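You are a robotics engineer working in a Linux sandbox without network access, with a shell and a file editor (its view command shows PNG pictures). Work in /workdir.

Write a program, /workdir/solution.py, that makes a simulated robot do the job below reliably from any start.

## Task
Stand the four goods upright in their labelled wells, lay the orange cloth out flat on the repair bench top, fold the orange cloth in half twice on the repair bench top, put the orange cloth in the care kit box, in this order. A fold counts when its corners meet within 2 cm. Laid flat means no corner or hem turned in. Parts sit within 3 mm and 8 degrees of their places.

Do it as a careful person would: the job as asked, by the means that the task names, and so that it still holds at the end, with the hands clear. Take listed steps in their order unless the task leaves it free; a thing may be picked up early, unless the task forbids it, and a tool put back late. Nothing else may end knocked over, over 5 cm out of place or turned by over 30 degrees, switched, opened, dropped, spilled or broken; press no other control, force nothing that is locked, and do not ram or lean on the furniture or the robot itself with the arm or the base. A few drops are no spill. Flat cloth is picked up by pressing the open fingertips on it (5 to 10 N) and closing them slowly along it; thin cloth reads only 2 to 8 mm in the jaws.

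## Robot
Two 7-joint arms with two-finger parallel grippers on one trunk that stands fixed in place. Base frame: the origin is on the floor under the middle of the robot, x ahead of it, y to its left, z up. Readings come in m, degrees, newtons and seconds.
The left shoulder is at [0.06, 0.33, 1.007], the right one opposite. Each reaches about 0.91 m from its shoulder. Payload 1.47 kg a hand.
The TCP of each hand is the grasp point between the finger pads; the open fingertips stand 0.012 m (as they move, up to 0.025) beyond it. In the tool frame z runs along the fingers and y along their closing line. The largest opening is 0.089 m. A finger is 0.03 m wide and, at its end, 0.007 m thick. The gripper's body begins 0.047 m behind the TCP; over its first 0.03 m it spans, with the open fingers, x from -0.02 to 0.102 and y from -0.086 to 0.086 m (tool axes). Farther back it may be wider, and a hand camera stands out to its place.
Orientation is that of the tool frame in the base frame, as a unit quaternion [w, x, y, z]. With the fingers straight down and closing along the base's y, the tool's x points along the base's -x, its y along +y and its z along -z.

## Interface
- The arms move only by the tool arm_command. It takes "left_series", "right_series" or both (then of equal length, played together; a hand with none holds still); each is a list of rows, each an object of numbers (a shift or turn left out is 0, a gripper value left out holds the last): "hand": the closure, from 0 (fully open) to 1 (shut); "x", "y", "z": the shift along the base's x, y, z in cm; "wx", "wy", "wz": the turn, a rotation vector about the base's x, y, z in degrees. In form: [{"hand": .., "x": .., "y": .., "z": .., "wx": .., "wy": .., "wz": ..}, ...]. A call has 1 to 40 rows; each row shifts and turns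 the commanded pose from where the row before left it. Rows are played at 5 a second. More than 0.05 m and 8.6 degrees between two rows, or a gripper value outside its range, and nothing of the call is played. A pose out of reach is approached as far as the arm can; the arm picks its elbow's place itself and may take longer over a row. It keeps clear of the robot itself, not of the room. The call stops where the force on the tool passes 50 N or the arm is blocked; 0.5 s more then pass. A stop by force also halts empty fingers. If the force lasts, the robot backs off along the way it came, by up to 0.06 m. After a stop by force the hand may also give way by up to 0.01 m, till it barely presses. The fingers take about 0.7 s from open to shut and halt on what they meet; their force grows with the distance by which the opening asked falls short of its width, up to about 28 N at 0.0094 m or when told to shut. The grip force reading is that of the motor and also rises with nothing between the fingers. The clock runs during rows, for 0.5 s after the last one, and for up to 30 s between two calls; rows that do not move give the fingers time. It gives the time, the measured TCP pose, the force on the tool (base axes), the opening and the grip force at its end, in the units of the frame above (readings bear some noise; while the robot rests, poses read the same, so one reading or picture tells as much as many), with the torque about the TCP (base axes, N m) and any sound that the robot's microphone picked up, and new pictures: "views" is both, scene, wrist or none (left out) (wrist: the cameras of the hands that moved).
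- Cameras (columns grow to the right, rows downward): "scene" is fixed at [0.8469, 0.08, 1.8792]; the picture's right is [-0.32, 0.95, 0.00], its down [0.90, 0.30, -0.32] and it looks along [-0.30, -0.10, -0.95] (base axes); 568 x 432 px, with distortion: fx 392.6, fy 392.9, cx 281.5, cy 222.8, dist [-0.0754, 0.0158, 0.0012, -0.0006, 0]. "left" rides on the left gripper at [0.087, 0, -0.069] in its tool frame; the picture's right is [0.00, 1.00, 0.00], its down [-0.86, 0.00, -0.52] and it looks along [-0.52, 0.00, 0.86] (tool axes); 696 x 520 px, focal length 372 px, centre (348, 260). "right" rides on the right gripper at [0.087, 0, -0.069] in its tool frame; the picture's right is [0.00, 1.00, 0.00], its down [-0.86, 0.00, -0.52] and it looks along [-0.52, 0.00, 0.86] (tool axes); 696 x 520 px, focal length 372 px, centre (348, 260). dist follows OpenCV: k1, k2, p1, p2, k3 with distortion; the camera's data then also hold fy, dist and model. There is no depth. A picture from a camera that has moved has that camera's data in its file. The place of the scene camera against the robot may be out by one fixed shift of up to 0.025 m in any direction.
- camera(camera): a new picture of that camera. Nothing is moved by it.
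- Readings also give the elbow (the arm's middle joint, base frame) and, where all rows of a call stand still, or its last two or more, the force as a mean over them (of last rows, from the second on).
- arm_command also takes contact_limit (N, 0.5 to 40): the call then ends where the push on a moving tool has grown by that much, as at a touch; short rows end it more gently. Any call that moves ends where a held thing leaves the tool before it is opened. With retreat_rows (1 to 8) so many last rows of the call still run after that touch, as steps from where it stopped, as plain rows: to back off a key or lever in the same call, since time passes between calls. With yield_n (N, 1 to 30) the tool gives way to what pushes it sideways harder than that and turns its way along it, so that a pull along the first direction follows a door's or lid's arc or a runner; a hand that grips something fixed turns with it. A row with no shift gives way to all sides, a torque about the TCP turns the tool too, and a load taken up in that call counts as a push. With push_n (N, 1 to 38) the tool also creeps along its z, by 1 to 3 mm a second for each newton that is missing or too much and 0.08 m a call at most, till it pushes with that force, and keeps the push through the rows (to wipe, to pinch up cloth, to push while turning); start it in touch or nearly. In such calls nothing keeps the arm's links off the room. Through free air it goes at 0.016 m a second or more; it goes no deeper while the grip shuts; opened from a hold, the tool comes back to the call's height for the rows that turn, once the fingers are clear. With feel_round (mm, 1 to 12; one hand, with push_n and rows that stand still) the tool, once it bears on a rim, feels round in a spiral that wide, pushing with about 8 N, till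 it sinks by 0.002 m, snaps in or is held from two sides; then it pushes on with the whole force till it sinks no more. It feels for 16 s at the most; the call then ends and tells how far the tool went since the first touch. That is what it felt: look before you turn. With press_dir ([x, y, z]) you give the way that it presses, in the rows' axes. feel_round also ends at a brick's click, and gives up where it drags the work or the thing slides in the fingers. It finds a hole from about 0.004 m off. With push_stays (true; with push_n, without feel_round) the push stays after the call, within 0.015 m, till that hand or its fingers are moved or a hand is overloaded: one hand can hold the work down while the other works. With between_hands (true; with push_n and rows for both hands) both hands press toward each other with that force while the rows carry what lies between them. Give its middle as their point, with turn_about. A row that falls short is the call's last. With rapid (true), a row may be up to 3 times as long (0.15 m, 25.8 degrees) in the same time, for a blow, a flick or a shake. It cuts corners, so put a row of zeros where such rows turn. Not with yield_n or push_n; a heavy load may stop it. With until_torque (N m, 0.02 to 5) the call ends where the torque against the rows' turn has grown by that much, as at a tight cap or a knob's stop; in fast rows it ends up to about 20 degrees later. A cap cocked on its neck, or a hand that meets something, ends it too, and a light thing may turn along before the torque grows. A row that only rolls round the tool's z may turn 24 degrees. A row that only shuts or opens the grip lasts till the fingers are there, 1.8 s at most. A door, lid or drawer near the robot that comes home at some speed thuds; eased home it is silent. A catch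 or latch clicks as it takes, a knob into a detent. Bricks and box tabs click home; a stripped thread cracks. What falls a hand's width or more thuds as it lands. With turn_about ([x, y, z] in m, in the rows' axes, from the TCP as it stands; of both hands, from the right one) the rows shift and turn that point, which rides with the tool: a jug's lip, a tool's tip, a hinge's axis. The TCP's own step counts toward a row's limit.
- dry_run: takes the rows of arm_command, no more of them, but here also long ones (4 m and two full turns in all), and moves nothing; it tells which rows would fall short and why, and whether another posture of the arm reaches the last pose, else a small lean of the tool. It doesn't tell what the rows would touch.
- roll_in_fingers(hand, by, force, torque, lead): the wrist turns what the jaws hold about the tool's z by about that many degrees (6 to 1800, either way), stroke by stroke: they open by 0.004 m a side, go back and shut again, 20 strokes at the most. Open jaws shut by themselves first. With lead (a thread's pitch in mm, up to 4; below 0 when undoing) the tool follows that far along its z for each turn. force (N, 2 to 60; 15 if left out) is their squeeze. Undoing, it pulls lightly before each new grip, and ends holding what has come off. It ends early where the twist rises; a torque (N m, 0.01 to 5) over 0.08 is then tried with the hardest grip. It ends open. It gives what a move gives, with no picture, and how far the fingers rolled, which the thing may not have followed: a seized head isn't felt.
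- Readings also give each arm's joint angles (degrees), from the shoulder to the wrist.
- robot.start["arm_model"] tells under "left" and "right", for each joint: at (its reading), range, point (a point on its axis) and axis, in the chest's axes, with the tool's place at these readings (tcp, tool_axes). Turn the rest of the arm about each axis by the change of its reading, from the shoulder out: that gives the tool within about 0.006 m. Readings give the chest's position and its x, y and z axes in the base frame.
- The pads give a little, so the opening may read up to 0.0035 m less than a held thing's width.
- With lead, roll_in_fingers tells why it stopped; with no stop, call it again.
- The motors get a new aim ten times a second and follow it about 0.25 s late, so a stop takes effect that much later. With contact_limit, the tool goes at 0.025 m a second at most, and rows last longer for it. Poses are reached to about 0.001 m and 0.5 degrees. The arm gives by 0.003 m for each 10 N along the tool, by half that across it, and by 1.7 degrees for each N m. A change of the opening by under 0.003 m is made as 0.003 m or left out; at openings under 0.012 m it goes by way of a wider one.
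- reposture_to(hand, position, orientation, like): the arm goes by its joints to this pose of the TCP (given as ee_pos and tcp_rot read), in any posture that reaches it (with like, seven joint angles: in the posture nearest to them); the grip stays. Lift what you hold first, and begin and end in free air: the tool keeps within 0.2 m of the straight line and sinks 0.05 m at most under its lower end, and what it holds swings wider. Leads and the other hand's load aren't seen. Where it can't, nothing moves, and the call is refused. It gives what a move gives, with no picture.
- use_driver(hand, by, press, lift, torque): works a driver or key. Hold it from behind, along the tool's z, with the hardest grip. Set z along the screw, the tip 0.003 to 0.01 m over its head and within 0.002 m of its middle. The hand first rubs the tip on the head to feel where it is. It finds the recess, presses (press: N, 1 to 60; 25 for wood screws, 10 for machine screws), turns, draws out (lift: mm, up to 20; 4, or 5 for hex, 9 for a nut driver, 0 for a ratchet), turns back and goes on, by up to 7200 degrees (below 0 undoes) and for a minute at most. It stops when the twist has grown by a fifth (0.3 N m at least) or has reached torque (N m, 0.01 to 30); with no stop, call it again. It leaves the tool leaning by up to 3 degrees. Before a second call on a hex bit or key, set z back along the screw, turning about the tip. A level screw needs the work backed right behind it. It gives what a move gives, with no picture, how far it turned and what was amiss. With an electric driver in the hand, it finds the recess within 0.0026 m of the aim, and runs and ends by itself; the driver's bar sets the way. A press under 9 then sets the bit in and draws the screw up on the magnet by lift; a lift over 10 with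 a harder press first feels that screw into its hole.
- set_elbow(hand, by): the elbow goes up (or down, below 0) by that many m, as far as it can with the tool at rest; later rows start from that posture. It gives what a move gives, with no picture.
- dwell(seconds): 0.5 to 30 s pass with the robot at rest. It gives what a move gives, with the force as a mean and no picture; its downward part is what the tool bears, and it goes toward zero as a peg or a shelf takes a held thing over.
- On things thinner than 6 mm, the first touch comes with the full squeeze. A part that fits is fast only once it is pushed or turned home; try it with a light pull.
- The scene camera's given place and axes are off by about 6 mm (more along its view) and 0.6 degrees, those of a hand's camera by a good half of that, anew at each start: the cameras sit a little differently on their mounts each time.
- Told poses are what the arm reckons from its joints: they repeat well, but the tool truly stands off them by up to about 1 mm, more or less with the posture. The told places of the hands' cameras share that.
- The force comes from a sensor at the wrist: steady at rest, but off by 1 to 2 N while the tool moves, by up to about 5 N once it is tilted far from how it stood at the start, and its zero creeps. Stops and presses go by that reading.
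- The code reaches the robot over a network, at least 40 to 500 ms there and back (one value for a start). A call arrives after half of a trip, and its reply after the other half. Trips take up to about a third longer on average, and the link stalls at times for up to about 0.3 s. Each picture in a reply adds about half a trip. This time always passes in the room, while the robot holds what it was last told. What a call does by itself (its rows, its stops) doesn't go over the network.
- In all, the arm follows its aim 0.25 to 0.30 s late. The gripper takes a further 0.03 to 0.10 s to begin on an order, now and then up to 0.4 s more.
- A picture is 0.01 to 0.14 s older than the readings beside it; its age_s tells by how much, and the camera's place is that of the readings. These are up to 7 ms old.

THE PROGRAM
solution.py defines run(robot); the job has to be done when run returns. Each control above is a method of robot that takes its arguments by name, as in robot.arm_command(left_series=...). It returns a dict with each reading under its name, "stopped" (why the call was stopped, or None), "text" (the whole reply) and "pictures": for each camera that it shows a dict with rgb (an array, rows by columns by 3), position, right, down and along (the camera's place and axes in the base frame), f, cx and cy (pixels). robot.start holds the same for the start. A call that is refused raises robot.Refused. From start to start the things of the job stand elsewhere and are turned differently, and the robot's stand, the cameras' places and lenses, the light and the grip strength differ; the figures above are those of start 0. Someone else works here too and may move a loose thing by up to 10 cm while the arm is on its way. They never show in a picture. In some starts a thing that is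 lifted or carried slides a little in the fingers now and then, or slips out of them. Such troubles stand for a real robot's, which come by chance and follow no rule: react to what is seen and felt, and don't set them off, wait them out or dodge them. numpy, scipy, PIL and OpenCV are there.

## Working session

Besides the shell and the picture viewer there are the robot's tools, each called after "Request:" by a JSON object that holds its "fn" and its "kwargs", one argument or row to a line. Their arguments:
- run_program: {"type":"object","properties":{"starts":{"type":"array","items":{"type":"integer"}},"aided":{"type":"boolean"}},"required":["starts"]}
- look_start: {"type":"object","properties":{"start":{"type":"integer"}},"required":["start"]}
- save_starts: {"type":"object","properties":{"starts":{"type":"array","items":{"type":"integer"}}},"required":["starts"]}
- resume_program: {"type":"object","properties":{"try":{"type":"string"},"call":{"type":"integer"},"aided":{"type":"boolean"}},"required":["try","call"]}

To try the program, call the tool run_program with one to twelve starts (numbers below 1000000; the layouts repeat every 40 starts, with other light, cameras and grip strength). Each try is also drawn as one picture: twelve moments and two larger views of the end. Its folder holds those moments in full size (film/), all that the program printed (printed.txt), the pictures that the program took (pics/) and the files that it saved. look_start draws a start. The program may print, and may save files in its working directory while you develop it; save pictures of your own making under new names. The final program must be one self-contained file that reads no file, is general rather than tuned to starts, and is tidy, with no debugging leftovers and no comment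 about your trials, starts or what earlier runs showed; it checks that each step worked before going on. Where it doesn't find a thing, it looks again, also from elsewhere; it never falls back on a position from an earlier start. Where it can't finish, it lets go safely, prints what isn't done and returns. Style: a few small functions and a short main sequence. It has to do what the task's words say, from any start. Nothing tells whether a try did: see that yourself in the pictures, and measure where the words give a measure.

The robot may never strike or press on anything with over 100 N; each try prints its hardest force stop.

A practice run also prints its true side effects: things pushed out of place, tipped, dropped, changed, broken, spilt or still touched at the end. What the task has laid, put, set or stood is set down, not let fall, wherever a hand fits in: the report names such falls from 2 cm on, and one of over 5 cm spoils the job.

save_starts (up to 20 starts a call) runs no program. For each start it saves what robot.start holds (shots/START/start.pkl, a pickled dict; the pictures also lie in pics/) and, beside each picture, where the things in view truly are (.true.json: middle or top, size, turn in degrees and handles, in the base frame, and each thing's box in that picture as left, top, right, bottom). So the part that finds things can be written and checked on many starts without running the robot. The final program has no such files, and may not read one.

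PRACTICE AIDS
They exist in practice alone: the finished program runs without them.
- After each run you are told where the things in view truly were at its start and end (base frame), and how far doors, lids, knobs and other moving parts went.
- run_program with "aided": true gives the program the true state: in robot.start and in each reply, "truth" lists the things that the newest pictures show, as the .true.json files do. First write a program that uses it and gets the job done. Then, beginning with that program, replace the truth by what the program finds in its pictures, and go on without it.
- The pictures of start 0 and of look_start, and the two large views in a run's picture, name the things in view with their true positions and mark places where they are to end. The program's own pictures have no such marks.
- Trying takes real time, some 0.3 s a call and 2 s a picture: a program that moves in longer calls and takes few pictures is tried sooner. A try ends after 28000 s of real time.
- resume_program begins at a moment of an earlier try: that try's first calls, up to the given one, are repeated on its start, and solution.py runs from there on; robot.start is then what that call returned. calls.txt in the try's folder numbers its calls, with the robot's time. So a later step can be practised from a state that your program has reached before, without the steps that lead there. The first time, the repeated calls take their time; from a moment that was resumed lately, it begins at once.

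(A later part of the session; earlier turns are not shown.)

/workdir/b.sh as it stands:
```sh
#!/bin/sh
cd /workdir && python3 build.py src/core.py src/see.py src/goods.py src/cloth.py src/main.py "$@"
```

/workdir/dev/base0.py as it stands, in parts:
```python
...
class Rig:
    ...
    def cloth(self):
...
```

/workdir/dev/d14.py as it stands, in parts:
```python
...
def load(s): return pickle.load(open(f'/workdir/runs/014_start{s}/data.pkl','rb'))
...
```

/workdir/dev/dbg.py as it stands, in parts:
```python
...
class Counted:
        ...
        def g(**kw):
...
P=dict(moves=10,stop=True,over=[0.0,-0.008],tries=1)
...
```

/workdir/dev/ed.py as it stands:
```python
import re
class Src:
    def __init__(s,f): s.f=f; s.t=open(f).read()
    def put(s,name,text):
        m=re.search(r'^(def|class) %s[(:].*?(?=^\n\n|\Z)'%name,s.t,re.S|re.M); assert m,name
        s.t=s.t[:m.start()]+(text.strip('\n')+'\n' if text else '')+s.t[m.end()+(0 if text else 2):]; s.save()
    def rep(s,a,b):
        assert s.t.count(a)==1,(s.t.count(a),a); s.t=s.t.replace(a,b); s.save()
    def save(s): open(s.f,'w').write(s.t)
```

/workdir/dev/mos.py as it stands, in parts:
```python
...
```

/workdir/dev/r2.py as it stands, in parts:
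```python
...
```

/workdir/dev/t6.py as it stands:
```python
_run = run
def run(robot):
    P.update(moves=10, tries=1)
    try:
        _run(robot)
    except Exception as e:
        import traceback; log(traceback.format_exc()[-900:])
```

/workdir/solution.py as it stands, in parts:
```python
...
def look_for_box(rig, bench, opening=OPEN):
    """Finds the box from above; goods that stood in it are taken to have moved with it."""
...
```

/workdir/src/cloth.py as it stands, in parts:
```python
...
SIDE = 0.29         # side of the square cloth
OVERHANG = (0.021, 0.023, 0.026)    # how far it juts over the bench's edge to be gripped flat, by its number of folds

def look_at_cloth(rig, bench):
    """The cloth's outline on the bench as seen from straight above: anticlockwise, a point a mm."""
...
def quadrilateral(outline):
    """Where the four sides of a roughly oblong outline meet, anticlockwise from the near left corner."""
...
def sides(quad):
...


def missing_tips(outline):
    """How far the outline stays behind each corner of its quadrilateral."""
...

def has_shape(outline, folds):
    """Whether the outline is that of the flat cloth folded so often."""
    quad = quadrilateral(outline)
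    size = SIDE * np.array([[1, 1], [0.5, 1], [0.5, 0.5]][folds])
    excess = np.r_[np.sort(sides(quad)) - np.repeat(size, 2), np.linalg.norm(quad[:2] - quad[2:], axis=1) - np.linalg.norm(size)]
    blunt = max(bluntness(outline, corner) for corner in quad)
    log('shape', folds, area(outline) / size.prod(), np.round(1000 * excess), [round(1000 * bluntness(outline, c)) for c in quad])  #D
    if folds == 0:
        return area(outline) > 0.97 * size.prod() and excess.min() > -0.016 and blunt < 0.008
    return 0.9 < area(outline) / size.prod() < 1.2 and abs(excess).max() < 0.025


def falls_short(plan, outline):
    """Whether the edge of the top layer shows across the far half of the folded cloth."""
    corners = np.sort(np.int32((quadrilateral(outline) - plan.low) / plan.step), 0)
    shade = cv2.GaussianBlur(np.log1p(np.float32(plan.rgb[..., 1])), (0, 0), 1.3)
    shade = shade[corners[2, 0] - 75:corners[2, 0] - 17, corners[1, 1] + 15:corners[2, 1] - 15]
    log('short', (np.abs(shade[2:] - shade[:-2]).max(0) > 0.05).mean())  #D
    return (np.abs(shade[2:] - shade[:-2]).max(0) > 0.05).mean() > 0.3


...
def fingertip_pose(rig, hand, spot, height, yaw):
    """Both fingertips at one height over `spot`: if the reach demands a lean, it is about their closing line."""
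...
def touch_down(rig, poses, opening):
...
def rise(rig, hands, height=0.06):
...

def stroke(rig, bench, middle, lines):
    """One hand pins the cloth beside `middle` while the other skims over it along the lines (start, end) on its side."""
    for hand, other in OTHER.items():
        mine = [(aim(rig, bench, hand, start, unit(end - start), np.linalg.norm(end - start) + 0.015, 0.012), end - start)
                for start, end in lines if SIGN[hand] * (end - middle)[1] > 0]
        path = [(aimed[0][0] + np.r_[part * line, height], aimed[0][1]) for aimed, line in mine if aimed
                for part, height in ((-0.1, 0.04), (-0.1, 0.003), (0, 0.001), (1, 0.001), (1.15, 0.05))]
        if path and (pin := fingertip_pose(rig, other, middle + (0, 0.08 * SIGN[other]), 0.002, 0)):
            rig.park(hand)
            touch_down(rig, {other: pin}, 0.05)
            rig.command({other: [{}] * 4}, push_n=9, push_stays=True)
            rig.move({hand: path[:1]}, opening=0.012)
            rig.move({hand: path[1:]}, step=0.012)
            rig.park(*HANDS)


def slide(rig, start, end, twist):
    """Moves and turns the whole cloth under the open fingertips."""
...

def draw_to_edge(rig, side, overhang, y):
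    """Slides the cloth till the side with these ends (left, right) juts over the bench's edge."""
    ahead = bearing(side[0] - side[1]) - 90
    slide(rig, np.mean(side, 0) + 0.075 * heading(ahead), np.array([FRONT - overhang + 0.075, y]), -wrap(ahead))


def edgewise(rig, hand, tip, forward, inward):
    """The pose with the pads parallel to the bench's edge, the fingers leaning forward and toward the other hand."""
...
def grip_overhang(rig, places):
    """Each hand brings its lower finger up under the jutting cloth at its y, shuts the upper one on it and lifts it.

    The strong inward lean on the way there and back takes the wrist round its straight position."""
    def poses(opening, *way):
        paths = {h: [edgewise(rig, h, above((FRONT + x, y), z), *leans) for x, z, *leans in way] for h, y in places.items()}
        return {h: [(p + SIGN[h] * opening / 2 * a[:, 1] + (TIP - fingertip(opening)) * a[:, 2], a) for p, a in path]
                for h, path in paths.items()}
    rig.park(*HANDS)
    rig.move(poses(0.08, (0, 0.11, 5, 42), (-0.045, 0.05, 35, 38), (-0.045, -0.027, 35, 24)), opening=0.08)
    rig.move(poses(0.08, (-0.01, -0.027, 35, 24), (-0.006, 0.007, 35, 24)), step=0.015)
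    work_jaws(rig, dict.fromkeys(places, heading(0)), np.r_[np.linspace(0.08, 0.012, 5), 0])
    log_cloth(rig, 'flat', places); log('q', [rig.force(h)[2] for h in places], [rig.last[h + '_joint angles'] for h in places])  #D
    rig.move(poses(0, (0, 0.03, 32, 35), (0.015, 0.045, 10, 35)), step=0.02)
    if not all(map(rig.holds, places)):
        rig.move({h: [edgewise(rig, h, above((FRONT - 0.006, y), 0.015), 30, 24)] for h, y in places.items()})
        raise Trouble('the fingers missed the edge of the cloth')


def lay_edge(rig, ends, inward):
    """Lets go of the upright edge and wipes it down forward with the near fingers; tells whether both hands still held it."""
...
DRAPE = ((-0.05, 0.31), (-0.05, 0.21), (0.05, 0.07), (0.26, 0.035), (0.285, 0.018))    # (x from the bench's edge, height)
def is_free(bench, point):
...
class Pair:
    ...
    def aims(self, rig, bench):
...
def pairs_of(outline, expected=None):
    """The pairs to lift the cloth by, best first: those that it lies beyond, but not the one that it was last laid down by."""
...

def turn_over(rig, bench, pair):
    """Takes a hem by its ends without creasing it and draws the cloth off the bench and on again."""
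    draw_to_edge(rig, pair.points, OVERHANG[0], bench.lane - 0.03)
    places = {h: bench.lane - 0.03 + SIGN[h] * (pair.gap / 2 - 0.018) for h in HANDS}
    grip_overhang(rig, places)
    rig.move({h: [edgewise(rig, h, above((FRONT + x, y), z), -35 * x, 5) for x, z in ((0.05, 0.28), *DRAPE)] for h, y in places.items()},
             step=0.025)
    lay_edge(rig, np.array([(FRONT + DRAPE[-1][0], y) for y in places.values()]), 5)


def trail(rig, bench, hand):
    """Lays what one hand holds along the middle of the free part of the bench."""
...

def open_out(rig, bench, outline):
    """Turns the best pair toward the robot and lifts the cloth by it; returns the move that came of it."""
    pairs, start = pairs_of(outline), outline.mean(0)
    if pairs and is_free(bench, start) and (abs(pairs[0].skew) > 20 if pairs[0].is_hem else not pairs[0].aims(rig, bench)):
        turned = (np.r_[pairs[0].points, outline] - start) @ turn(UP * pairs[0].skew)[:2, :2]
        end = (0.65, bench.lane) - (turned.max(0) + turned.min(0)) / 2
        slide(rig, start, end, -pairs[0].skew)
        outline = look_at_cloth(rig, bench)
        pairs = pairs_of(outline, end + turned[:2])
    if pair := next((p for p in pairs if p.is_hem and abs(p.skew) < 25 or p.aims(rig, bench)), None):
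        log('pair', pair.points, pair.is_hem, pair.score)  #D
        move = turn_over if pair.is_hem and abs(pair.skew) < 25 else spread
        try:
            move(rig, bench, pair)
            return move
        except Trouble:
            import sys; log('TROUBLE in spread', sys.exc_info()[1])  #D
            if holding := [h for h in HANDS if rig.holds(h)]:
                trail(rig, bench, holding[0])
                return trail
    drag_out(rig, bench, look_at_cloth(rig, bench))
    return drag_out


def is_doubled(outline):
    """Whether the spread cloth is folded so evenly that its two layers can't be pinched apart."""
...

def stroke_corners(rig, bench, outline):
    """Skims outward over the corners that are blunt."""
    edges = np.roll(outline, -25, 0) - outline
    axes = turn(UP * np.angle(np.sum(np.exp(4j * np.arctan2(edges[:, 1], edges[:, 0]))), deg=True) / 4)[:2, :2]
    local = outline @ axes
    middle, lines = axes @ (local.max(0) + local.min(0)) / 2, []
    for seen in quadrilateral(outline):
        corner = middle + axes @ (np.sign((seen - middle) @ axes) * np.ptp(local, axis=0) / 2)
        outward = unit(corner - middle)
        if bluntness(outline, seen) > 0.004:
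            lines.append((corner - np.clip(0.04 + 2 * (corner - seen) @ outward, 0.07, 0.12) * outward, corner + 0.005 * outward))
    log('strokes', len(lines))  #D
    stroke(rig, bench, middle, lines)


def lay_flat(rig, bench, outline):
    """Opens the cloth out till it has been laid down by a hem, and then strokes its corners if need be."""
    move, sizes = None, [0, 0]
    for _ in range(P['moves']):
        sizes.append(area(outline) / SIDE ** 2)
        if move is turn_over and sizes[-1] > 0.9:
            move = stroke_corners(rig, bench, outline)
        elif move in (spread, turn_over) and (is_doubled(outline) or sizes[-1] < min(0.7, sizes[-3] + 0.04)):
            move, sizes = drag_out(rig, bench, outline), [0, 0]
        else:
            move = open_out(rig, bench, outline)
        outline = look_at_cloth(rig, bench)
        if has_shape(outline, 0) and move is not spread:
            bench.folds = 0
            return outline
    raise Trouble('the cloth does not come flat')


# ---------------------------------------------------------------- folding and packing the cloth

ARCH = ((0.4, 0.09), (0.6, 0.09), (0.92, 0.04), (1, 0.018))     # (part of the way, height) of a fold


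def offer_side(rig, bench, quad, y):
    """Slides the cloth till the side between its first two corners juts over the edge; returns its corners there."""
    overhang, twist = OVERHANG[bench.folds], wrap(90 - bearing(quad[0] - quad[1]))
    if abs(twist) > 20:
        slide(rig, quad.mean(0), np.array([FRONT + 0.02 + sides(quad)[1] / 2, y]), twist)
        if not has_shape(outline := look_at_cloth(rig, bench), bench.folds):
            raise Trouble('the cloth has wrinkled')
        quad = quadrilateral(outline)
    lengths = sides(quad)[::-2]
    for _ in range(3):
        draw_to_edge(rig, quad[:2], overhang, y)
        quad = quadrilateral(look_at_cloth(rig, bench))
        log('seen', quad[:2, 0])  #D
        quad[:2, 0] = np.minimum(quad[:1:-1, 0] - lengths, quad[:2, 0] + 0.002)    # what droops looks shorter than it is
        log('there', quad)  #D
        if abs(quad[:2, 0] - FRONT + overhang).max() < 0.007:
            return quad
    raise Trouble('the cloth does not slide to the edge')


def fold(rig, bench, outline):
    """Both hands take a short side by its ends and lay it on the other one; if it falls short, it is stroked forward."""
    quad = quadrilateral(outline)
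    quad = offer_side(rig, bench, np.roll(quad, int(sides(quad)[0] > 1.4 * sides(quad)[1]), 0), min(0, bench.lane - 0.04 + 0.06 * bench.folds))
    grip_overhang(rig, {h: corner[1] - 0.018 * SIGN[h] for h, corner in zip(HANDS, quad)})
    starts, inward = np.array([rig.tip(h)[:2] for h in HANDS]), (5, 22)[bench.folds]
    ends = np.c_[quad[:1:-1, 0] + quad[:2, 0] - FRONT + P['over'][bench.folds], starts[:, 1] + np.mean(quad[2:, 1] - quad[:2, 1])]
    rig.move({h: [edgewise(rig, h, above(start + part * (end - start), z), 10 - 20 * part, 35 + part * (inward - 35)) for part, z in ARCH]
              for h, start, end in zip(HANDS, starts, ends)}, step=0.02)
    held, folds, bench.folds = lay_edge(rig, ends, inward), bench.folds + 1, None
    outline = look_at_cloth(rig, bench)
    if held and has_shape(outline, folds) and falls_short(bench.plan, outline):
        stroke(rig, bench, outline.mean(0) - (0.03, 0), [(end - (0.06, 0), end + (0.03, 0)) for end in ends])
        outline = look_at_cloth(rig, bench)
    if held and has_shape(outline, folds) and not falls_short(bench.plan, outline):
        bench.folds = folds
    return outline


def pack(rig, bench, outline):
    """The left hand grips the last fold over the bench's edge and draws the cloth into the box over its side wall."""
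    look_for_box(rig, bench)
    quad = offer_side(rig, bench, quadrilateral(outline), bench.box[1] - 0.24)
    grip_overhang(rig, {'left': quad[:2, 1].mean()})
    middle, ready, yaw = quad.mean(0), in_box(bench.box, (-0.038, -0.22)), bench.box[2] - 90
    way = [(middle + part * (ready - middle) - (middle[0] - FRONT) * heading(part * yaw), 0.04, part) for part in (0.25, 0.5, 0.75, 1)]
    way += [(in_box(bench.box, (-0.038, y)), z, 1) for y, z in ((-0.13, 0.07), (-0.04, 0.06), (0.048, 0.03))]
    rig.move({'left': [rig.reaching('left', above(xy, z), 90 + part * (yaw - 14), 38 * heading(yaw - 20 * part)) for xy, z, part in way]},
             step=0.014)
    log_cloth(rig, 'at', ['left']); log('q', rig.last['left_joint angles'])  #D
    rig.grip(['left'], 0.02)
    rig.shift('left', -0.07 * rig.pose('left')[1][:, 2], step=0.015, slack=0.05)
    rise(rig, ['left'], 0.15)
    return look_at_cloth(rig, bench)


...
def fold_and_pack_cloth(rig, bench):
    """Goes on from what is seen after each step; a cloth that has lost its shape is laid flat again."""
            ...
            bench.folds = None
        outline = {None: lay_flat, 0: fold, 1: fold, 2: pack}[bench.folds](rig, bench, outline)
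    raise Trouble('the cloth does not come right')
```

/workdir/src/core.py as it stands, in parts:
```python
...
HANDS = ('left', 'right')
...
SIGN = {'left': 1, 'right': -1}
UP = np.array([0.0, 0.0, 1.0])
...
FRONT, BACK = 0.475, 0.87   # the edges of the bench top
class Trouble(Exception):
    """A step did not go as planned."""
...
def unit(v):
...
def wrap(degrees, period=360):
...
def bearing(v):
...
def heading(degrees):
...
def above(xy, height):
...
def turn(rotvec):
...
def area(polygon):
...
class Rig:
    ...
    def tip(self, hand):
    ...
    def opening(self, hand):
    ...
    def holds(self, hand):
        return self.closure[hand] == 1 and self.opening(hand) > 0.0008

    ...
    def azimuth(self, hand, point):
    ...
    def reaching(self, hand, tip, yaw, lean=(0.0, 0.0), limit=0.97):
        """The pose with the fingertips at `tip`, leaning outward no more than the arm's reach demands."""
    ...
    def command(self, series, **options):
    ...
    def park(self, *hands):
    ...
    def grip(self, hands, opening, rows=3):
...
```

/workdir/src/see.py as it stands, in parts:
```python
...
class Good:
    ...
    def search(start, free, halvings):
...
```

```bash
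cd /workdir && cat > dev/e11.py <<'E'
# per fold: the 'over' that would have been exact
import glob,pickle,sys,re
exec(open('src/core.py').read())
def log(*a): pass
exec(open('src/see.py').read()); exec(open('src/cloth.py').read())
P3=lambda s:np.array([[int(v) for v in p.split(',')] for p in s.split()])
for d in sorted(sum([glob.glob(f'runs/{a}*') for a in sys.argv[1:]],[])):
    try: text=open(d+'/log.txt').read()
    except Exception: continue
    O={int(f[-7:-4]):pickle.load(open(f,'rb')) for f in glob.glob(d+'/o_*.pkl')}
    for m in re.finditer(r'\[c(\d+) .*\] landed (.*) \| tips (.*) o ',text):
        c=int(m[1]); C=P3(m[2]); tips=P3(m[3])
        if C[:,0].min()<650: continue
        b=sorted(k for k in O if k<c); a=min([k for k in O if k>c],default=None)
        fl=[k for k in b if O[k]['outline'][:,0].min()>0.471]
        if not a or not fl: continue
        L=sides(quadrilateral(O[fl[-1]]['outline']))[::-2]; q=quadrilateral(O[b[-1]]['outline']); far=q[:1:-1,0]
        F=1000*np.array(O[a]['truth']['own_corners']); B=np.array(O[b[-1]]['truth']['own_corners'])
        top=np.argsort(B[:,0])[:2]; bot=np.argsort(B[:,0])[2:]
        top=top[np.argsort(-F[top,1])]; bot=bot[np.argsort(-F[bot,1])]
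        used=tips[:,0]-1000*(2*far-L-FRONT)
        if sides(q)[0]>0.2: print(d[5:],c,'fold1 ideal over',np.round(used-(F[top,0]-F[bot,0])),'err',np.round(F[top,:2]-F[bot,:2]).ravel(),'hang',np.round(1000*(FRONT-far+L)),'seen',np.round(1000*(FRONT-q[:2,0])))
        else: print(d[5:],c,'fold2 ideal over',np.round(used[0]-(F[top,0]-F[bot,0]).mean()),'err',np.round((F[top,:2]-F[bot,:2]).mean(0)),'max',round(np.linalg.norm(F[:,None]-F,axis=2).max()),'hang',np.round(1000*(FRONT-far+L)),'seen',np.round(1000*(FRONT-q[:2,0])),'dy',np.round(1000*(q[:1:-1,1]-q[:2,1])))
E
python3 dev/e11.py 034 035 037
```

```text
034_start3 18 fold1 ideal over [-1. -4.] err [ 9.  8. 14.  4.] hang [21. 23.] seen [10.  8.]
034_start3 48 fold2 ideal over 7.0 err [1. 6.] max 17 hang [24. 20.] seen [24. 18.] dy [12. 11.]
035_start10 243 fold1 ideal over [14. -8.] err [-15.   4.  10.   2.] hang [26. 21.] seen [20. 21.]
035_start10 272 fold2 ideal over -17.0 err [20. -4.] max 29 hang [24. 19.] seen [31. 17.] dy [7. 3.]
035_start11 219 fold1 ideal over [2. 6.] err [  2. -14.   4.  -3.] hang [23. 23.] seen [22. 19.]
035_start11 242 fold2 ideal over -12.0 err [14.  4.] max 18 hang [16. 17.] seen [17. 21.] dy [5. 5.]
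035_start8 180 fold1 ideal over [-5. -3.] err [ 7.  0.  3. -6.] hang [24. 18.] seen [24. 16.]
035_start8 203 fold2 ideal over -9.0 err [16.  0.] max 20 hang [20. 22.] seen [22. 22.] dy [-0.  9.]
035_start9 219 fold1 ideal over [52. 61.] err [-46.   1. -51.   6.] hang [22. 24.] seen [12. 21.]
035_start9 248 fold2 ideal over -0.0 err [ 8. 16.] max 66 hang [25. 25.] seen [28. 24.] dy [18. 17.]
037_start19 244 fold1 ideal over [11. 17.] err [-2. -5. -4.  6.] hang [30. 27.] seen [17. 31.]
037_start25 226 fold1 ideal over [-7.  7.] err [10.  0.  7.  4.] hang [25. 25.] seen [23. 20.]
037_start25 249 fold2 ideal over -12.0 err [-4.  1.] max 13 hang [16. 22.] seen [21. 22.] dy [12.  8.]
037_start30 213 fold1 ideal over [ 3. 17.] err [ 1. -3. -8.  0.] hang [26. 24.] seen [10. 27.]
037_start30 236 fold2 ideal over -3.0 err [-8.  8.] max 16 hang [18. 20.] seen [20. 20.] dy [-0.  5.]
```

```bash
cd /workdir && cat > dev/e12.py <<'E'
import glob,pickle,sys,re
exec(open('src/core.py').read())
def log(*a): pass
exec(open('src/see.py').read()); exec(open('src/cloth.py').read())
P3=lambda s:np.array([[int(v) for v in p.split(',')] for p in s.split()])
def tipsof(o): return np.array([o[np.argmax(o@unit(unit(c-a)+unit(c-b)))] for q in [quadrilateral(o)] for c,a,b in zip(q,np.roll(q,1,0),np.roll(q,-1,0))])
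def edge(D):
    im=cv2.imdecode(D['rgb'],1).astype(float)[60:92,230:470]
    prof=np.median(im.sum(2),1); g=prof[2:]-prof[:-2]
    return 400+61+np.argmax(g)-475, g.max()
for d in sorted(sum([glob.glob(f'runs/{a}*') for a in sys.argv[1:]],[])):
    try: text=open(d+'/log.txt').read()
    except Exception: continue
    O={int(f[-7:-4]):pickle.load(open(f,'rb')) for f in glob.glob(d+'/o_*.pkl')}
    es=[]
    for k,D in sorted(O.items()):
        o=D['outline']
        if area(o)>0.95*SIDE**2 and o[:,0].min()>0.482:
            T=np.array(D['truth']['own_corners']); t=tipsof(o); i=np.linalg.norm(t[:,None]-T[:,:2],axis=2).argmin(1); e=1000*(t-T[i,:2])[:,0]
            ok=(T[i,2]<0.765)&(missing_tips(o)<0.009)
            if ok.any(): es.append('%s%+.1f/%+d'%('L' if D['low'][1]>-0.35 else 'R',e[ok].mean(),edge(D)[0]))
    print(d[5:],*es[:4])
    for m in re.finditer(r'\[c(\d+) .*\] landed (.*) \| tips (.*) o ',text):
        c=int(m[1]); C=P3(m[2]); tips=P3(m[3])
        if C[:,0].min()<650: continue
        b=sorted(k for k in O if k<c); a=min([k for k in O if k>c],default=None)
        F=1000*np.array(O[a]['truth']['own_corners']); B=1000*np.array(O[b[-1]]['truth']['own_corners'])
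        top=np.argsort(B[:,0])[:2]; bot=np.argsort(B[:,0])[2:]
        top=top[np.argsort(-F[top,1])]; bot=bot[np.argsort(-F[bot,1])]
        far=1000*tipsof(O[b[-1]]['outline'])[:1:-1,0]; err=F[top,0]-F[bot,0]; tf=B[bot,0]; tp=tips[:,0]
        if abs(B[top[0],1]-B[top[1],1])<100: err,tf,far,tp=err.mean(),tf.mean(),far[0],tp[0]
        print('    ideal over: true far',np.round(tp-err-(2*tf-290-475)),'seen far',np.round(tp-err-(2*far-290-475)))
E
python3 dev/e12.py 034 035_start8 035_start1[01] 036 037
```

```text
034_start3 R+0.1/-2
    ideal over: true far [ 2. -5.] seen far [ 3. -5.]
    ideal over: true far 7.0 seen far 12.0
035_start10 R-0.8/-4 R+1.0/-5 R-0.5/-4 R+0.5/-5
    ideal over: true far [24. -2.] seen far [22. -1.]
    ideal over: true far -8.0 seen far -6.0
035_start11 R+1.4/-3 R+1.2/-3 R+1.4/-3
    ideal over: true far [-8. -6.] seen far [-3. -4.]
    ideal over: true far -10.0 seen far -10.0
035_start8 R-1.6/-6 R-1.1/-6
    ideal over: true far [-9.  0.] seen far [-0.  5.]
    ideal over: true far -12.0 seen far -9.0
036_start12 L-3.0/-2 L-2.3/-2 L-2.0/-2 L-2.5/-2
036_start13 R-1.5/-4 R-1.4/+12
036_start14 R+1.2/-4
036_start16 R-0.0/-2 R+0.5/+15 R+1.2/+15
036_start17 R+0.1/-3 R+1.5/-3 R-0.6/-3 R+0.6/-3
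036_start18 R-1.1/-6
036_start19
036_start21 R+1.7/-3 R-0.2/+11 R-0.2/+11
036_start22 R-2.9/+12 R-2.1/+12
036_start23 R+3.1/-1 R+1.5/-1 R+1.3/-1
037_start19 R-2.4/-6 R-3.2/-6
    ideal over: true far [-2. -1.] seen far [2. 4.]
037_start24 R+0.4/-4
037_start25 R+3.8/-2 R+1.1/-1
    ideal over: true far [-3. -4.] seen far [-4. -8.]
    ideal over: true far -0.0 seen far 2.0
037_start26 R-1.7/-5 R+0.0/-5 R-0.5/-5 R+6.2/-5
037_start27 R+3.7/-2 R+4.3/-1 R+5.7/-1
037_start28
037_start29
037_start30 R-2.1/-5
    ideal over: true far [-4. -1.] seen far [-0.  8.]
    ideal over: true far -6.0 seen far -1.0
037_start31 R+2.0/-3 R+0.3/-3 R-1.2/-2 R+1.7/-2
```

```bash
cd /workdir && python3 - <<'E'
import sys; sys.path.insert(0,'dev')
from ed import Src
s=Src('src/cloth.py')
s.rep("OVERHANG = (0.021, 0.023, 0.026)    # how far it juts over the bench's edge to be gripped flat, by its number of folds",
      "OVERHANG = 0.023    # how far it juts over the bench's edge to be gripped flat")
s.put('quadrilateral','''def tips_of(outline):
    """The indices of the four tips of a roughly oblong outline, anticlockwise from the near left one."""
    box = cv2.boxPoints(cv2.minAreaRect(np.float32(outline)))
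    ways = [unit(unit(box[k] - box[k - 1]) + unit(box[k] - box[k - 3])) for k in range(4)]
    return [np.argmax(outline @ way) for way in sorted(ways, key=lambda w: (bearing(w) - 90) % 360)]


def quadrilateral(outline):
    """Where the lines of the four sides meet, in the order of the tips."""
    tips, lines = tips_of(outline), []
    for start, end in zip(tips, np.roll(tips, -1)):
        length = (end - start) % len(outline)
        side = np.roll(outline, -start, 0)[length // 10:length - length // 10 + 2]
        dx, dy, x, y = cv2.fitLine(np.float32(1000 * side), cv2.DIST_HUBER, 0, 0.01, 0.001).ravel()
        lines.append(np.cross((x / 1000, y / 1000, 1), (dx, dy, 0)))
    corners = np.cross(np.roll(lines, 1, 0), lines)
    return corners[:, :2] / (corners[:, 2:] + 1e-6)
''')
s.put('has_shape','''def has_shape(outline, folds, missing=0.018):
    """Whether the outline is that of the flat cloth folded so often, with no more than so much missing of a tip."""
    quad, size = quadrilateral(outline), SIDE * np.array([[1, 1], [0.5, 1], [0.5, 0.5]][folds])
    excess = np.sort((sides(quad)[:2] + sides(quad)[2:]) / 2) - size
    skewed = np.r_[sides(quad)[:2] - sides(quad)[2:], np.ptp(np.linalg.norm(quad[:2] - quad[2:], axis=1))]
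    log('shape', folds, area(outline) / size.prod(), np.round(1000 * excess), np.round(1000 * skewed), np.round(1000 * missing_tips(outline)))  #D
    return abs(excess - 0.004).max() < 0.01 and abs(skewed).max() < 0.022 and missing_tips(outline).max() < missing
''')
s.rep("    return (np.abs(shade[2:] - shade[:-2]).max(0) > 0.05).mean() > 0.3","    return (np.abs(shade[2:] - shade[:-2]).max(0) > 0.05).mean() > 0.5")
s.rep("def stroke(rig, bench, middle, lines):","def stroke(rig, bench, middle, lines, skim):")
s.rep("((-0.1, 0.04), (-0.1, 0.003), (0, 0.001), (1, 0.001), (1.15, 0.05))","((-0.1, 0.04), (-0.1, skim + 0.002), (0, skim), (1, skim), (1.15, 0.05))")
s.put('slide','''def slide(rig, start, end, twist, span=0):
    """Moves and turns the whole cloth under the open fingertips of one hand, or under both hands `span` apart."""
    parts = np.linspace(0, 1, int(np.clip(max(np.linalg.norm(end - start) / 0.012, abs(twist) / 4), 3, 36)))
    poses, series = {}, {}
    for hand in HANDS if span else ['left' if start[1] + end[1] > 0 else 'right']:
        track = np.array([start + part * (end - start) + SIGN[hand] * span / 2 * heading(90 + (part - 0.5) * twist) for part in parts])
        far = max(track, key=lambda spot: np.linalg.norm(spot - rig.shoulder[hand][:2]))
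        if span:
            pose = rig.reaching(hand, above(far, 0.004), 80 * SIGN[hand] - twist / 2, (0, -10 * SIGN[hand]))
        elif not (pose := fingertip_pose(rig, hand, far, 0.003, rig.azimuth(hand, start) - twist + np.clip(twist, -130, 130))):
            raise Trouble('the cloth is out of reach')
        poses[hand] = pose[0] + np.r_[track[0] - far, 0], pose[1]
        steps = np.diff(np.c_[100 * track, np.outer(twist * parts, -pose[1][:, 2] if span else UP)], axis=0)
        series[hand] = [{}] * 3 + [dict(zip(('x', 'y', 'wx', 'wy', 'wz'), map(float, step))) for step in steps] + [{}]
    rig.park(*(h for h in HANDS if h not in poses))
    touch_down(rig, poses, 0.03 if span else 0.065)
    rig.command(series, push_n=5)
    rise(rig, poses)


def turn_round(rig, bench, outline, y, span=0):
    """Turns the cloth's left side toward the robot."""
    quad = quadrilateral(outline)
    slide(rig, quad.mean(0), np.array([FRONT + 0.03 + sides(quad)[0] / 2, y]), wrap(90 - bearing(quad[3] - quad[0])), span)
    return look_at_cloth(rig, bench)
''')
s.put('draw_to_edge','''def draw_to_edge(rig, side, y):
    """Slides the cloth till the side with these ends (left, right) juts over the bench's edge."""
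    ahead, width = bearing(side[0] - side[1]) - 90, np.linalg.norm(side[0] - side[1])
    slide(rig, np.mean(side, 0) + 0.075 * heading(ahead), np.array([FRONT - OVERHANG + 0.075, y]), -wrap(ahead), 0.18 * (width > 0.22))
''')
s.rep('''    rig.move(poses(0, (0, 0.03, 32, 35), (0.015, 0.045, 10, 35)), step=0.02)
    if not all(map(rig.holds, places)):
        rig.move({h: [edgewise(rig, h, above((FRONT - 0.006, y), 0.015), 30, 24)] for h, y in places.items()})
        raise Trouble('the fingers missed the edge of the cloth')
''','''    if min(map(rig.opening, places)) < 0.001:
        rig.grip(places, 0.03)
        rig.move(poses(0.03, (-0.045, 0.03, 35, 38), (0, 0.11, 5, 42)), step=0.02)
        raise Trouble('the fingers missed the edge of the cloth')
    rig.move(poses(0, (0, 0.03, 32, 35), (0.015, 0.045, 10, 35)), step=0.02)
''')
s.put('turn_over','''def turn_over(rig, bench, hem):
    """Takes a hem by its ends without creasing it and draws the cloth off the bench and on again."""
    draw_to_edge(rig, hem, bench.lane - 0.03)
    places = {h: bench.lane - 0.03 + SIGN[h] * (np.linalg.norm(hem[0] - hem[1]) / 2 - 0.021) for h in HANDS}
    grip_overhang(rig, places)
    rig.move({h: [edgewise(rig, h, above((FRONT + x, y), z), -35 * x, 5) for x, z in ((0.05, 0.28), *DRAPE)] for h, y in places.items()},
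             step=0.025)
    lay_edge(rig, np.array([(FRONT + DRAPE[-1][0], y) for y in places.values()]), 5)
''')
s.put('open_out','''def open_out(rig, bench, outline):
    """Turns the best pair toward the robot and lifts the cloth by it; returns the move that came of it."""
    pairs, start = pairs_of(outline), outline.mean(0)
    if pairs and is_free(bench, start) and (abs(pairs[0].skew) > 20 if pairs[0].is_hem else not pairs[0].aims(rig, bench)):
        turned = (np.r_[pairs[0].points, outline] - start) @ turn(UP * pairs[0].skew)[:2, :2]
        end = (0.65, bench.lane) - (turned.max(0) + turned.min(0)) / 2
        slide(rig, start, end, -pairs[0].skew)
        outline = look_at_cloth(rig, bench)
        pairs = pairs_of(outline, end + turned[:2])
    for pair in pairs:
        if pair.is_hem and abs(pair.skew) < 25:
            return attempt(turn_over, rig, bench, pair.points)
        if pair.aims(rig, bench):
            return attempt(spread, rig, bench, pair)
    return attempt(drag_out, rig, bench, outline)
''')
s.rep('''def open_out(''','''def attempt(move, rig, bench, subject):
    """Returns the move, or `trail` if a hand lost the cloth in it and the other one had to lay it down."""
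    log('MOVE', move.__name__)  #D
    try:
        move(rig, bench, subject)
    except Trouble:
        import sys; log('TROUBLE', sys.exc_info()[1])  #D
        if holding := [h for h in HANDS if rig.holds(h)]:
            trail(rig, bench, holding[0])
            return trail
    return move


def open_out(''')
s.put('stroke_corners','''def stroke_corners(rig, bench, outline):
    """Skims outward over the corners whose tips are missing."""
    quad = quadrilateral(outline)
    lines = [(corner - np.clip(0.04 + 2 * missing, 0.07, 0.12) * outward, corner + 0.005 * outward)
             for corner, outward, missing in zip(quad, map(unit, quad - quad.mean(0)), missing_tips(outline)) if missing > 0.009]
    stroke(rig, bench, quad.mean(0), lines, 0.001)


def is_open(bench, outline):
    """Whether the cloth lies in one layer but for narrow flaps, with a whole side toward the robot."""
    quad = quadrilateral(outline)
    return (area(outline) > max(0.85 * SIDE ** 2, 0.92 * area(quad)) and missing_tips(outline)[:2].max() < 0.026
            and sides(quad)[0] > 0.85 * SIDE and is_free(bench, quad.mean(0) + (0, 0.1)))
''')
s.put('lay_flat','''def lay_flat(rig, bench, outline):
    """Opens the cloth out till it has been laid down by a hem. A flap at its side is turned to where that opens it."""
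    move, sizes, missing = None, [0, 0], 0.011
    for _ in range(P['moves']):
        sizes.append(area(outline) / SIDE ** 2)
        if move is turn_over and has_shape(outline, 0, 0.04):
            move, missing = attempt(stroke_corners, rig, bench, outline), min(missing + 0.002, 0.017)
        elif move is turn_over and is_open(bench, outline) and np.diff(sides(quadrilateral(outline)))[::2].sum() > 0.015:
            move, outline = None, turn_round(rig, bench, outline, bench.lane - 0.01, 0.18)
            continue
        elif is_open(bench, outline):
            move = attempt(turn_over, rig, bench, quadrilateral(outline)[:2])
        elif move in (spread, turn_over) and (is_doubled(outline) or sizes[-1] < min(0.7, sizes[-3] + 0.04)):
            move, sizes = attempt(drag_out, rig, bench, outline), [0, 0]
        else:
            move = open_out(rig, bench, outline)
        outline = look_at_cloth(rig, bench)
        if has_shape(outline, 0, missing) and move is not spread:
            bench.folds = 0
            return outline
    raise Trouble('the cloth does not come flat')
''')
s.put('offer_side','''def offer_side(rig, bench, outline, y):
    """Slides the cloth till its near side juts over the edge; returns its corners there. What droops is reckoned from the far side."""
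    quad = quadrilateral(outline)
    for slack in (0.006, 0.007, 0.01):
        draw_to_edge(rig, quad[:2], y)
        outline = look_at_cloth(rig, bench)
        quad = quadrilateral(outline)
        log('seen', quad[:2, 0])  #D
        if bench.folds < 2:
            quad[:, 0] = outline[tips_of(outline), 0][[3, 2, 2, 3]] - (SIDE, SIDE, 0, 0)
        log('there', quad)  #D
        if abs(quad[:2, 0] - FRONT + OVERHANG).max() < slack:
            return quad
    raise Trouble('the cloth does not slide to the edge')
''')
s.put('fold','''def fold(rig, bench, outline):
    """Both hands take a short side by its ends and lay it on the other one; if it falls short, it is stroked forward."""
    y, inward = min(0, bench.lane - 0.04 + 0.06 * bench.folds), (5, 22)[bench.folds]
    if np.diff(sides(quadrilateral(outline)))[1] > 0.1:
        outline = turn_round(rig, bench, outline, y)
    quad = offer_side(rig, bench, outline, y)
    grip_overhang(rig, {h: corner[1] - 0.021 * SIGN[h] for h, corner in zip(HANDS, quad)})
    starts = np.array([rig.tip(h)[:2] for h in HANDS])
    sideways = np.average(quad[:1:-1, 1] - quad[:2, 1], weights=(1, 1 - bench.folds))
    ends = np.c_[quad[:1:-1, 0] + quad[:2, 0] - FRONT, starts[:, 1] + sideways]
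    folds, bench.folds = bench.folds + 1, None
    rig.move({h: [edgewise(rig, h, above(start + part * (end - start), z), 10 - 20 * part, 35 + part * (inward - 35)) for part, z in ARCH]
              for h, start, end in zip(HANDS, starts, ends)}, step=0.02)
    held = lay_edge(rig, ends, inward)
    outline = look_at_cloth(rig, bench)
    if held and has_shape(outline, folds) and falls_short(bench.plan, outline):
        stroke(rig, bench, outline.mean(0) - (0.03, 0), [(end - (0.06, 0), end + (0.03, 0)) for end in ends], 0.0035 * folds)
        outline = look_at_cloth(rig, bench)
    if held and has_shape(outline, folds) and not falls_short(bench.plan, outline):
        bench.folds = folds
    return outline
''')
s.rep('''    """The left hand grips the last fold over the bench's edge and draws the cloth into the box over its side wall."""
    look_for_box(rig, bench)
    quad = offer_side(rig, bench, quadrilateral(outline), bench.box[1] - 0.24)
''','''    """The left hand grips all four hems over the bench's edge and draws the cloth into the box over its side wall."""
    look_for_box(rig, bench)
    quad = offer_side(rig, bench, turn_round(rig, bench, outline, bench.box[1] - 0.24), bench.box[1] - 0.24)
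''')
c=Src('src/core.py'); c.rep("self.opening(hand) > 0.0008","self.opening(hand) > 0.0005")
E
cat dev/sm.py; grep -ho "pinched.* o .*" runs/03[5-7]*/log.txt | sed 's/.* o //' | tr ' ' '\n' | sort | uniq -c | head -8
echo "dict(moves=6,folds=2)" > dev/params.txt; ./b.sh dev/r2.py; grep -n "" runs/037_start30/calls.txt | sed -n 240,243p | cut -c1-100
```

```text
# one line per start: sequence of cloth moves with areas
import sys,re,glob
for d in sorted(glob.glob(f'runs/{sys.argv[1]}_*'),key=lambda d:int(d.split('start')[1])):
    out=[]; last=None
    for l in open(d+'/log.txt'):
        c=l.split()[0][1:] if l.startswith('[c') else ''
        if m:=re.search(r'\] shape (\d) (\S+)',l):
            t='%s:%.2f'%(m[1],float(m[2])) if m[1]!='0' else '%.2f'%float(m[2])
            if not out or not out[-1][-1].isdigit(): out.append(c+'='+t.replace('0.','.'))
        elif '] pair' in l: out.append('FLIP' if 'True' in l else 'spread')
        elif '] drag' in l: out.append('DRAG')
        elif '] strokes' in l: out.append('stroke')
        elif m:=re.search(r'\] short (\S+)',l):
            if float(m[1])>0.1: out.append('(short %.1f)'%float(m[1]))
        elif 'TROUBLE' in l or 'Error' in l or 'NOTE' in l: out.append('<'+c+' '+l.split('] ',1)[-1].replace('TROUBLE ','').strip()[:60]+'>')
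    print(d.split('_start')[1],' '.join(out))
      5 0.0015
      8 0.0016
     10 0.0019
     33 0.0020
     12 0.0021
      1 0.0022
      7 0.0023
     20 0.0024
240:240 608.1 s arm_command
241:241 608.3 s camera
242:242 611.2 s arm_command
243:243 613.2 s arm_command
```

```bash
cd /workdir && python3 - <<'E'
import sys; sys.path.insert(0,'dev')
from ed import Src
s=Src('dev/sm.py')
s.rep("""        elif '] pair' in l: out.append('FLIP' if 'True' in l else 'spread')
        elif '] drag' in l: out.append('DRAG')
        elif '] strokes' in l: out.append('stroke')
""","""        elif '] MOVE' in l: out.append({'turn_over':'FLIP','drag_out':'DRAG','stroke_corners':'stroke'}.get(l.split()[-1],l.split()[-1]))
        elif m:=re.search(r'\\] cloth true (.*) open (\\S+)',l):
            import numpy as np
            C=np.array([[int(v) for v in p.split(',')] for p in m[1].split()]); D=np.linalg.norm(C[:,None]-C,axis=2)
            gaps={'1':np.sort(D,1)[:,1].max(),'2':D.max()}
""")
s.rep("t='%s:%.2f'%(m[1],float(m[2]))","t='%dmm%s'%(gaps[m[1]],m[1])")
s.rep(" or 'NOTE' in l","")
s.rep("out=[]; last=None","out=[]; gaps={'1':-1,'2':-1}")
c=Src('src/cloth.py')
c.rep("        outline = {None: lay_flat,","        if bench.folds is not None: log('MOVE', ['fold', 'fold', 'pack'][bench.folds])  #D\n        outline = {None: lay_flat,")
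c.rep("""    quad = quadrilateral(outline)
    slide(rig, quad.mean(0)""","""    quad = quadrilateral(outline)
    if span: log('MOVE', 'quarter')  #D
    slide(rig, quad.mean(0)""")
E
echo "dict(moves=4,folds=0)" > dev/params.txt; ./b.sh dev/r2.py
```

```text
(no output)
```

Request:
{"fn": "resume_program", "kwargs": {
  "try": "031_start3",
  "call": 204,
  "aided": true
}}

```text
start 3: the program ran to its end; ended at 729 s after 89 calls; force stops 0; side effects: none; picture: runs/038_start3/film.png
truly, at the start (base frame, m): screen spray middle [0.664, -0.382, 0.808], turned 118.0 degrees; green tube of cotton buds middle [0.616, -0.134, 0.801], turned 43.0 degrees; red dust brush middle [0.546, -0.328, 0.815], turned -87.0 degrees; yellow felt squeegee middle [0.549, -0.396, 0.802], turned -87.0 degrees; orange cloth middle [0.648, 0.017, 0.78], its own corners [[0.587, -0.005, 0.761], [0.661, -0.107, 0.77], [0.615, -0.042, 0.793], [0.694, 0.105, 0.761]], 22% lying open; repair bench top top [0.825, 0.26, 0.76], turned -90.0 degrees; care kit box top [0.615, 0.28, 0.764], turned -90.0 degrees; goods stand middle [0.545, -0.31, 0.771], turned -87.0 degrees
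truly, at the end (base frame, m): screen spray middle [0.751, 0.359, 0.812], turned 171.0 degrees; green tube of cotton buds middle [0.75, 0.314, 0.805], turned 148.0 degrees; red dust brush middle [0.751, 0.277, 0.813], turned -41.0 degrees; yellow felt squeegee middle [0.75, 0.218, 0.8], turned -90.0 degrees; orange cloth middle [0.616, 0.279, 0.768], its own corners [[0.672, 0.359, 0.773], [0.673, 0.353, 0.765], [0.669, 0.356, 0.767], [0.68, 0.36, 0.766]], 27% lying open; repair bench top top [0.825, 0.26, 0.76], turned -90.0 degrees; care kit box top [0.614, 0.28, 0.764], turned -90.0 degrees; goods stand middle [0.645, -0.383, 0.771], turned 0.0 degrees; care kit box middle [0.65, 0.28, 0.773], turned -90.0 degrees; phone main board middle [0.84, 0.26, 0.761], turned -78.0 degrees
truly, parts that move: holder clamp knob turns from 0 (shut) to 5400 (open) degrees: 0 at the start, 0 to 0 on the way, 0 at the end; tweezers leg turns from 0 (shut) to 5 (open) degrees: -0 at the start, -0 to -0 on the way, -0 at the end; holder jaw slides from 0 (shut) to 45 (open) mm: 0 at the start, 0 to 0 on the way, 0 at the end; heating plate knob turns from 0 (shut) to 120 (open) degrees: 0 at the start, 0 to 0 on the way, 0 at the end
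```

```bash
cd /workdir; python3 dev/sm.py 038; grep -E "cloth true|landed|\] flat |shape|\] at |there|short" runs/038_start3/log.txt | cut -c1-170 | sed 's/ t[0-9]* r[0-9]*//; s/\.0\([],]\)/\1/g' | uniq; python3 dev/mos.py runs/038_start3/o_*_cloth.png -c 6 -s 0.55
```

```text
3 c2=1.02 fold c27=8mm1 fold c56=12mm2 pack c89=11mm2
[c2] cloth true 792,92,1 808,-190,1 516,-209,1 505,83,1 open 0.9800 top 0.7680
[c2] shape 0 1.0162 [1, 5] [-1, 2, 2] [6, 3, 6, 6]
[c9] cloth true 743,63,1 751,-221,1 457,-230,-6 455,60,-1 open 0.9700 top 0.7690
[c9] there [[0.4519, 0.0633], [0.4606, -0.2276], [0.7506, -0.2246], [0.7419, 0.0705]]
[c16] cloth true 742,58,2 745,-225,1 452,-230,-9 454,60,-1 open 0.9700 top 0.7690
[c16] there [[0.451, 0.0626], [0.4545, -0.2284], [0.7445, -0.2288], [0.741, 0.0662]]
[c20] flat 741,58,1 742,-227,1 463,-228,19 462,57,20 | tips 470,40,9 471,-208,8 o 0.0016 0.0016
[c22] landed 741,58,2 747,-226,1 726,-220,37 717,55,36 | tips 717,43,19 725,-205,18 o 0.0016 0.0016
[c27] cloth true 758,56,1 746,-229,1 749,-228,9 762,59,7 open 0.5100 top 0.7720
[c27] shape 1 1.0518 [4, 8] [4, -3, 0] [3, -0, 2, 2]
[c27] short 0.0000
[c27] shape 1 1.0518 [4, 8] [4, -3, 0] [3, -0, 2, 2]
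[c27] short 0.0000
[c27] shape 1 1.0518 [4, 8] [4, -3, 0] [3, -0, 2, 2]
[c33] cloth true 524,56,1 805,45,1 803,49,9 520,58,6 open 0.5100 top 0.7720
[c39] cloth true 459,49,-2 746,51,1 744,55,9 454,51,3 open 0.5200 top 0.7720
[c39] there [[0.4557, 0.054], [0.4609, -0.0946], [0.7509, -0.0911], [0.7457, 0.0566]]
[c45] cloth true 457,47,-5 740,47,1 738,51,10 451,49,1 open 0.5000 top 0.7710
[c45] there [[0.4501, 0.0515], [0.4548, -0.0981], [0.7448, -0.0959], [0.7401, 0.0513]]
[c49] flat 465,45,19 739,45,1 737,48,9 461,45,26 | tips 472,30,11 469,-76,7 o 0.0024 0.0020
[c51] landed 716,46,31 743,43,1 739,46,9 718,46,38 | tips 716,31,20 726,-77,18 o 0.0020 0.0020
[c56] cloth true 745,50,6 742,45,1 739,47,2 751,49,2 open 0.2500 top 0.7810
[c56] shape 2 1.0756 [5, 6] [-2, -0, 1] [2, 1, 4, 4]
[c56] short 0.0000
[c56] shape 2 1.0756 [5, 6] [-2, -0, 1] [2, 1, 4, 4]
[c56] short 0.0000
[c56] shape 2 1.0756 [5, 6] [-2, -0, 1] [2, 1, 4, 4]
[c66] cloth true 511,108,6 516,105,1 514,102,2 512,114,2 open 0.2600 top 0.7810
[c74] cloth true 454,105,5 459,102,-1 457,99,2 454,111,1 open 0.2600 top 0.7810
[c74] there [[0.4521, 0.1146], [0.4563, -0.036], [0.606, -0.0321], [0.606, 0.1175]]
[c78] flat 461,104,24 458,99,12 460,98,17 457,109,20 | tips 472,38,10 o 0.0036
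[c80] at 669,337,60 663,347,28 667,338,50 678,343,52 | tips 610,328,30 o 0.0032
[c89] cloth true 672,359,13 673,353,5 669,356,7 680,360,6 open 0.2700 top 0.7850
[c89] shape 2 1.0612 [5, 5] [-1, -2, 1] [4, 2, 7, 4]
```

View /workdir/v/m.png

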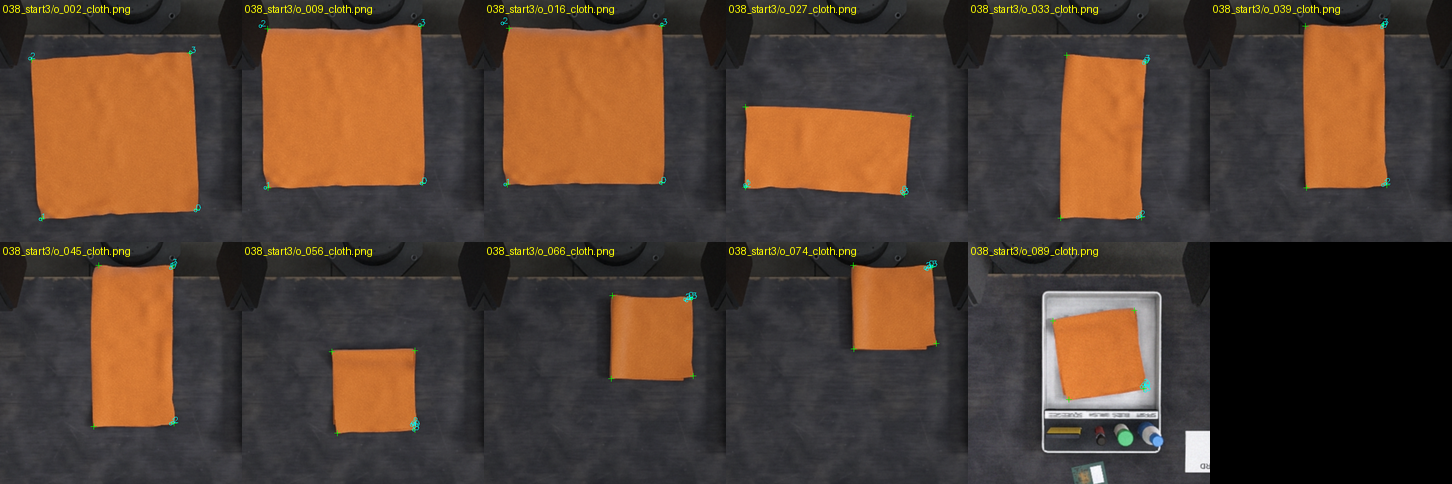

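```bash
cd /workdir; sed -i 's/moves=10/moves=11/' dev/t6.py; ./b.sh dev/t6.py; python3 -m pyflakes solution.py 2>/dev/null | head
```

```text
(no output)
```

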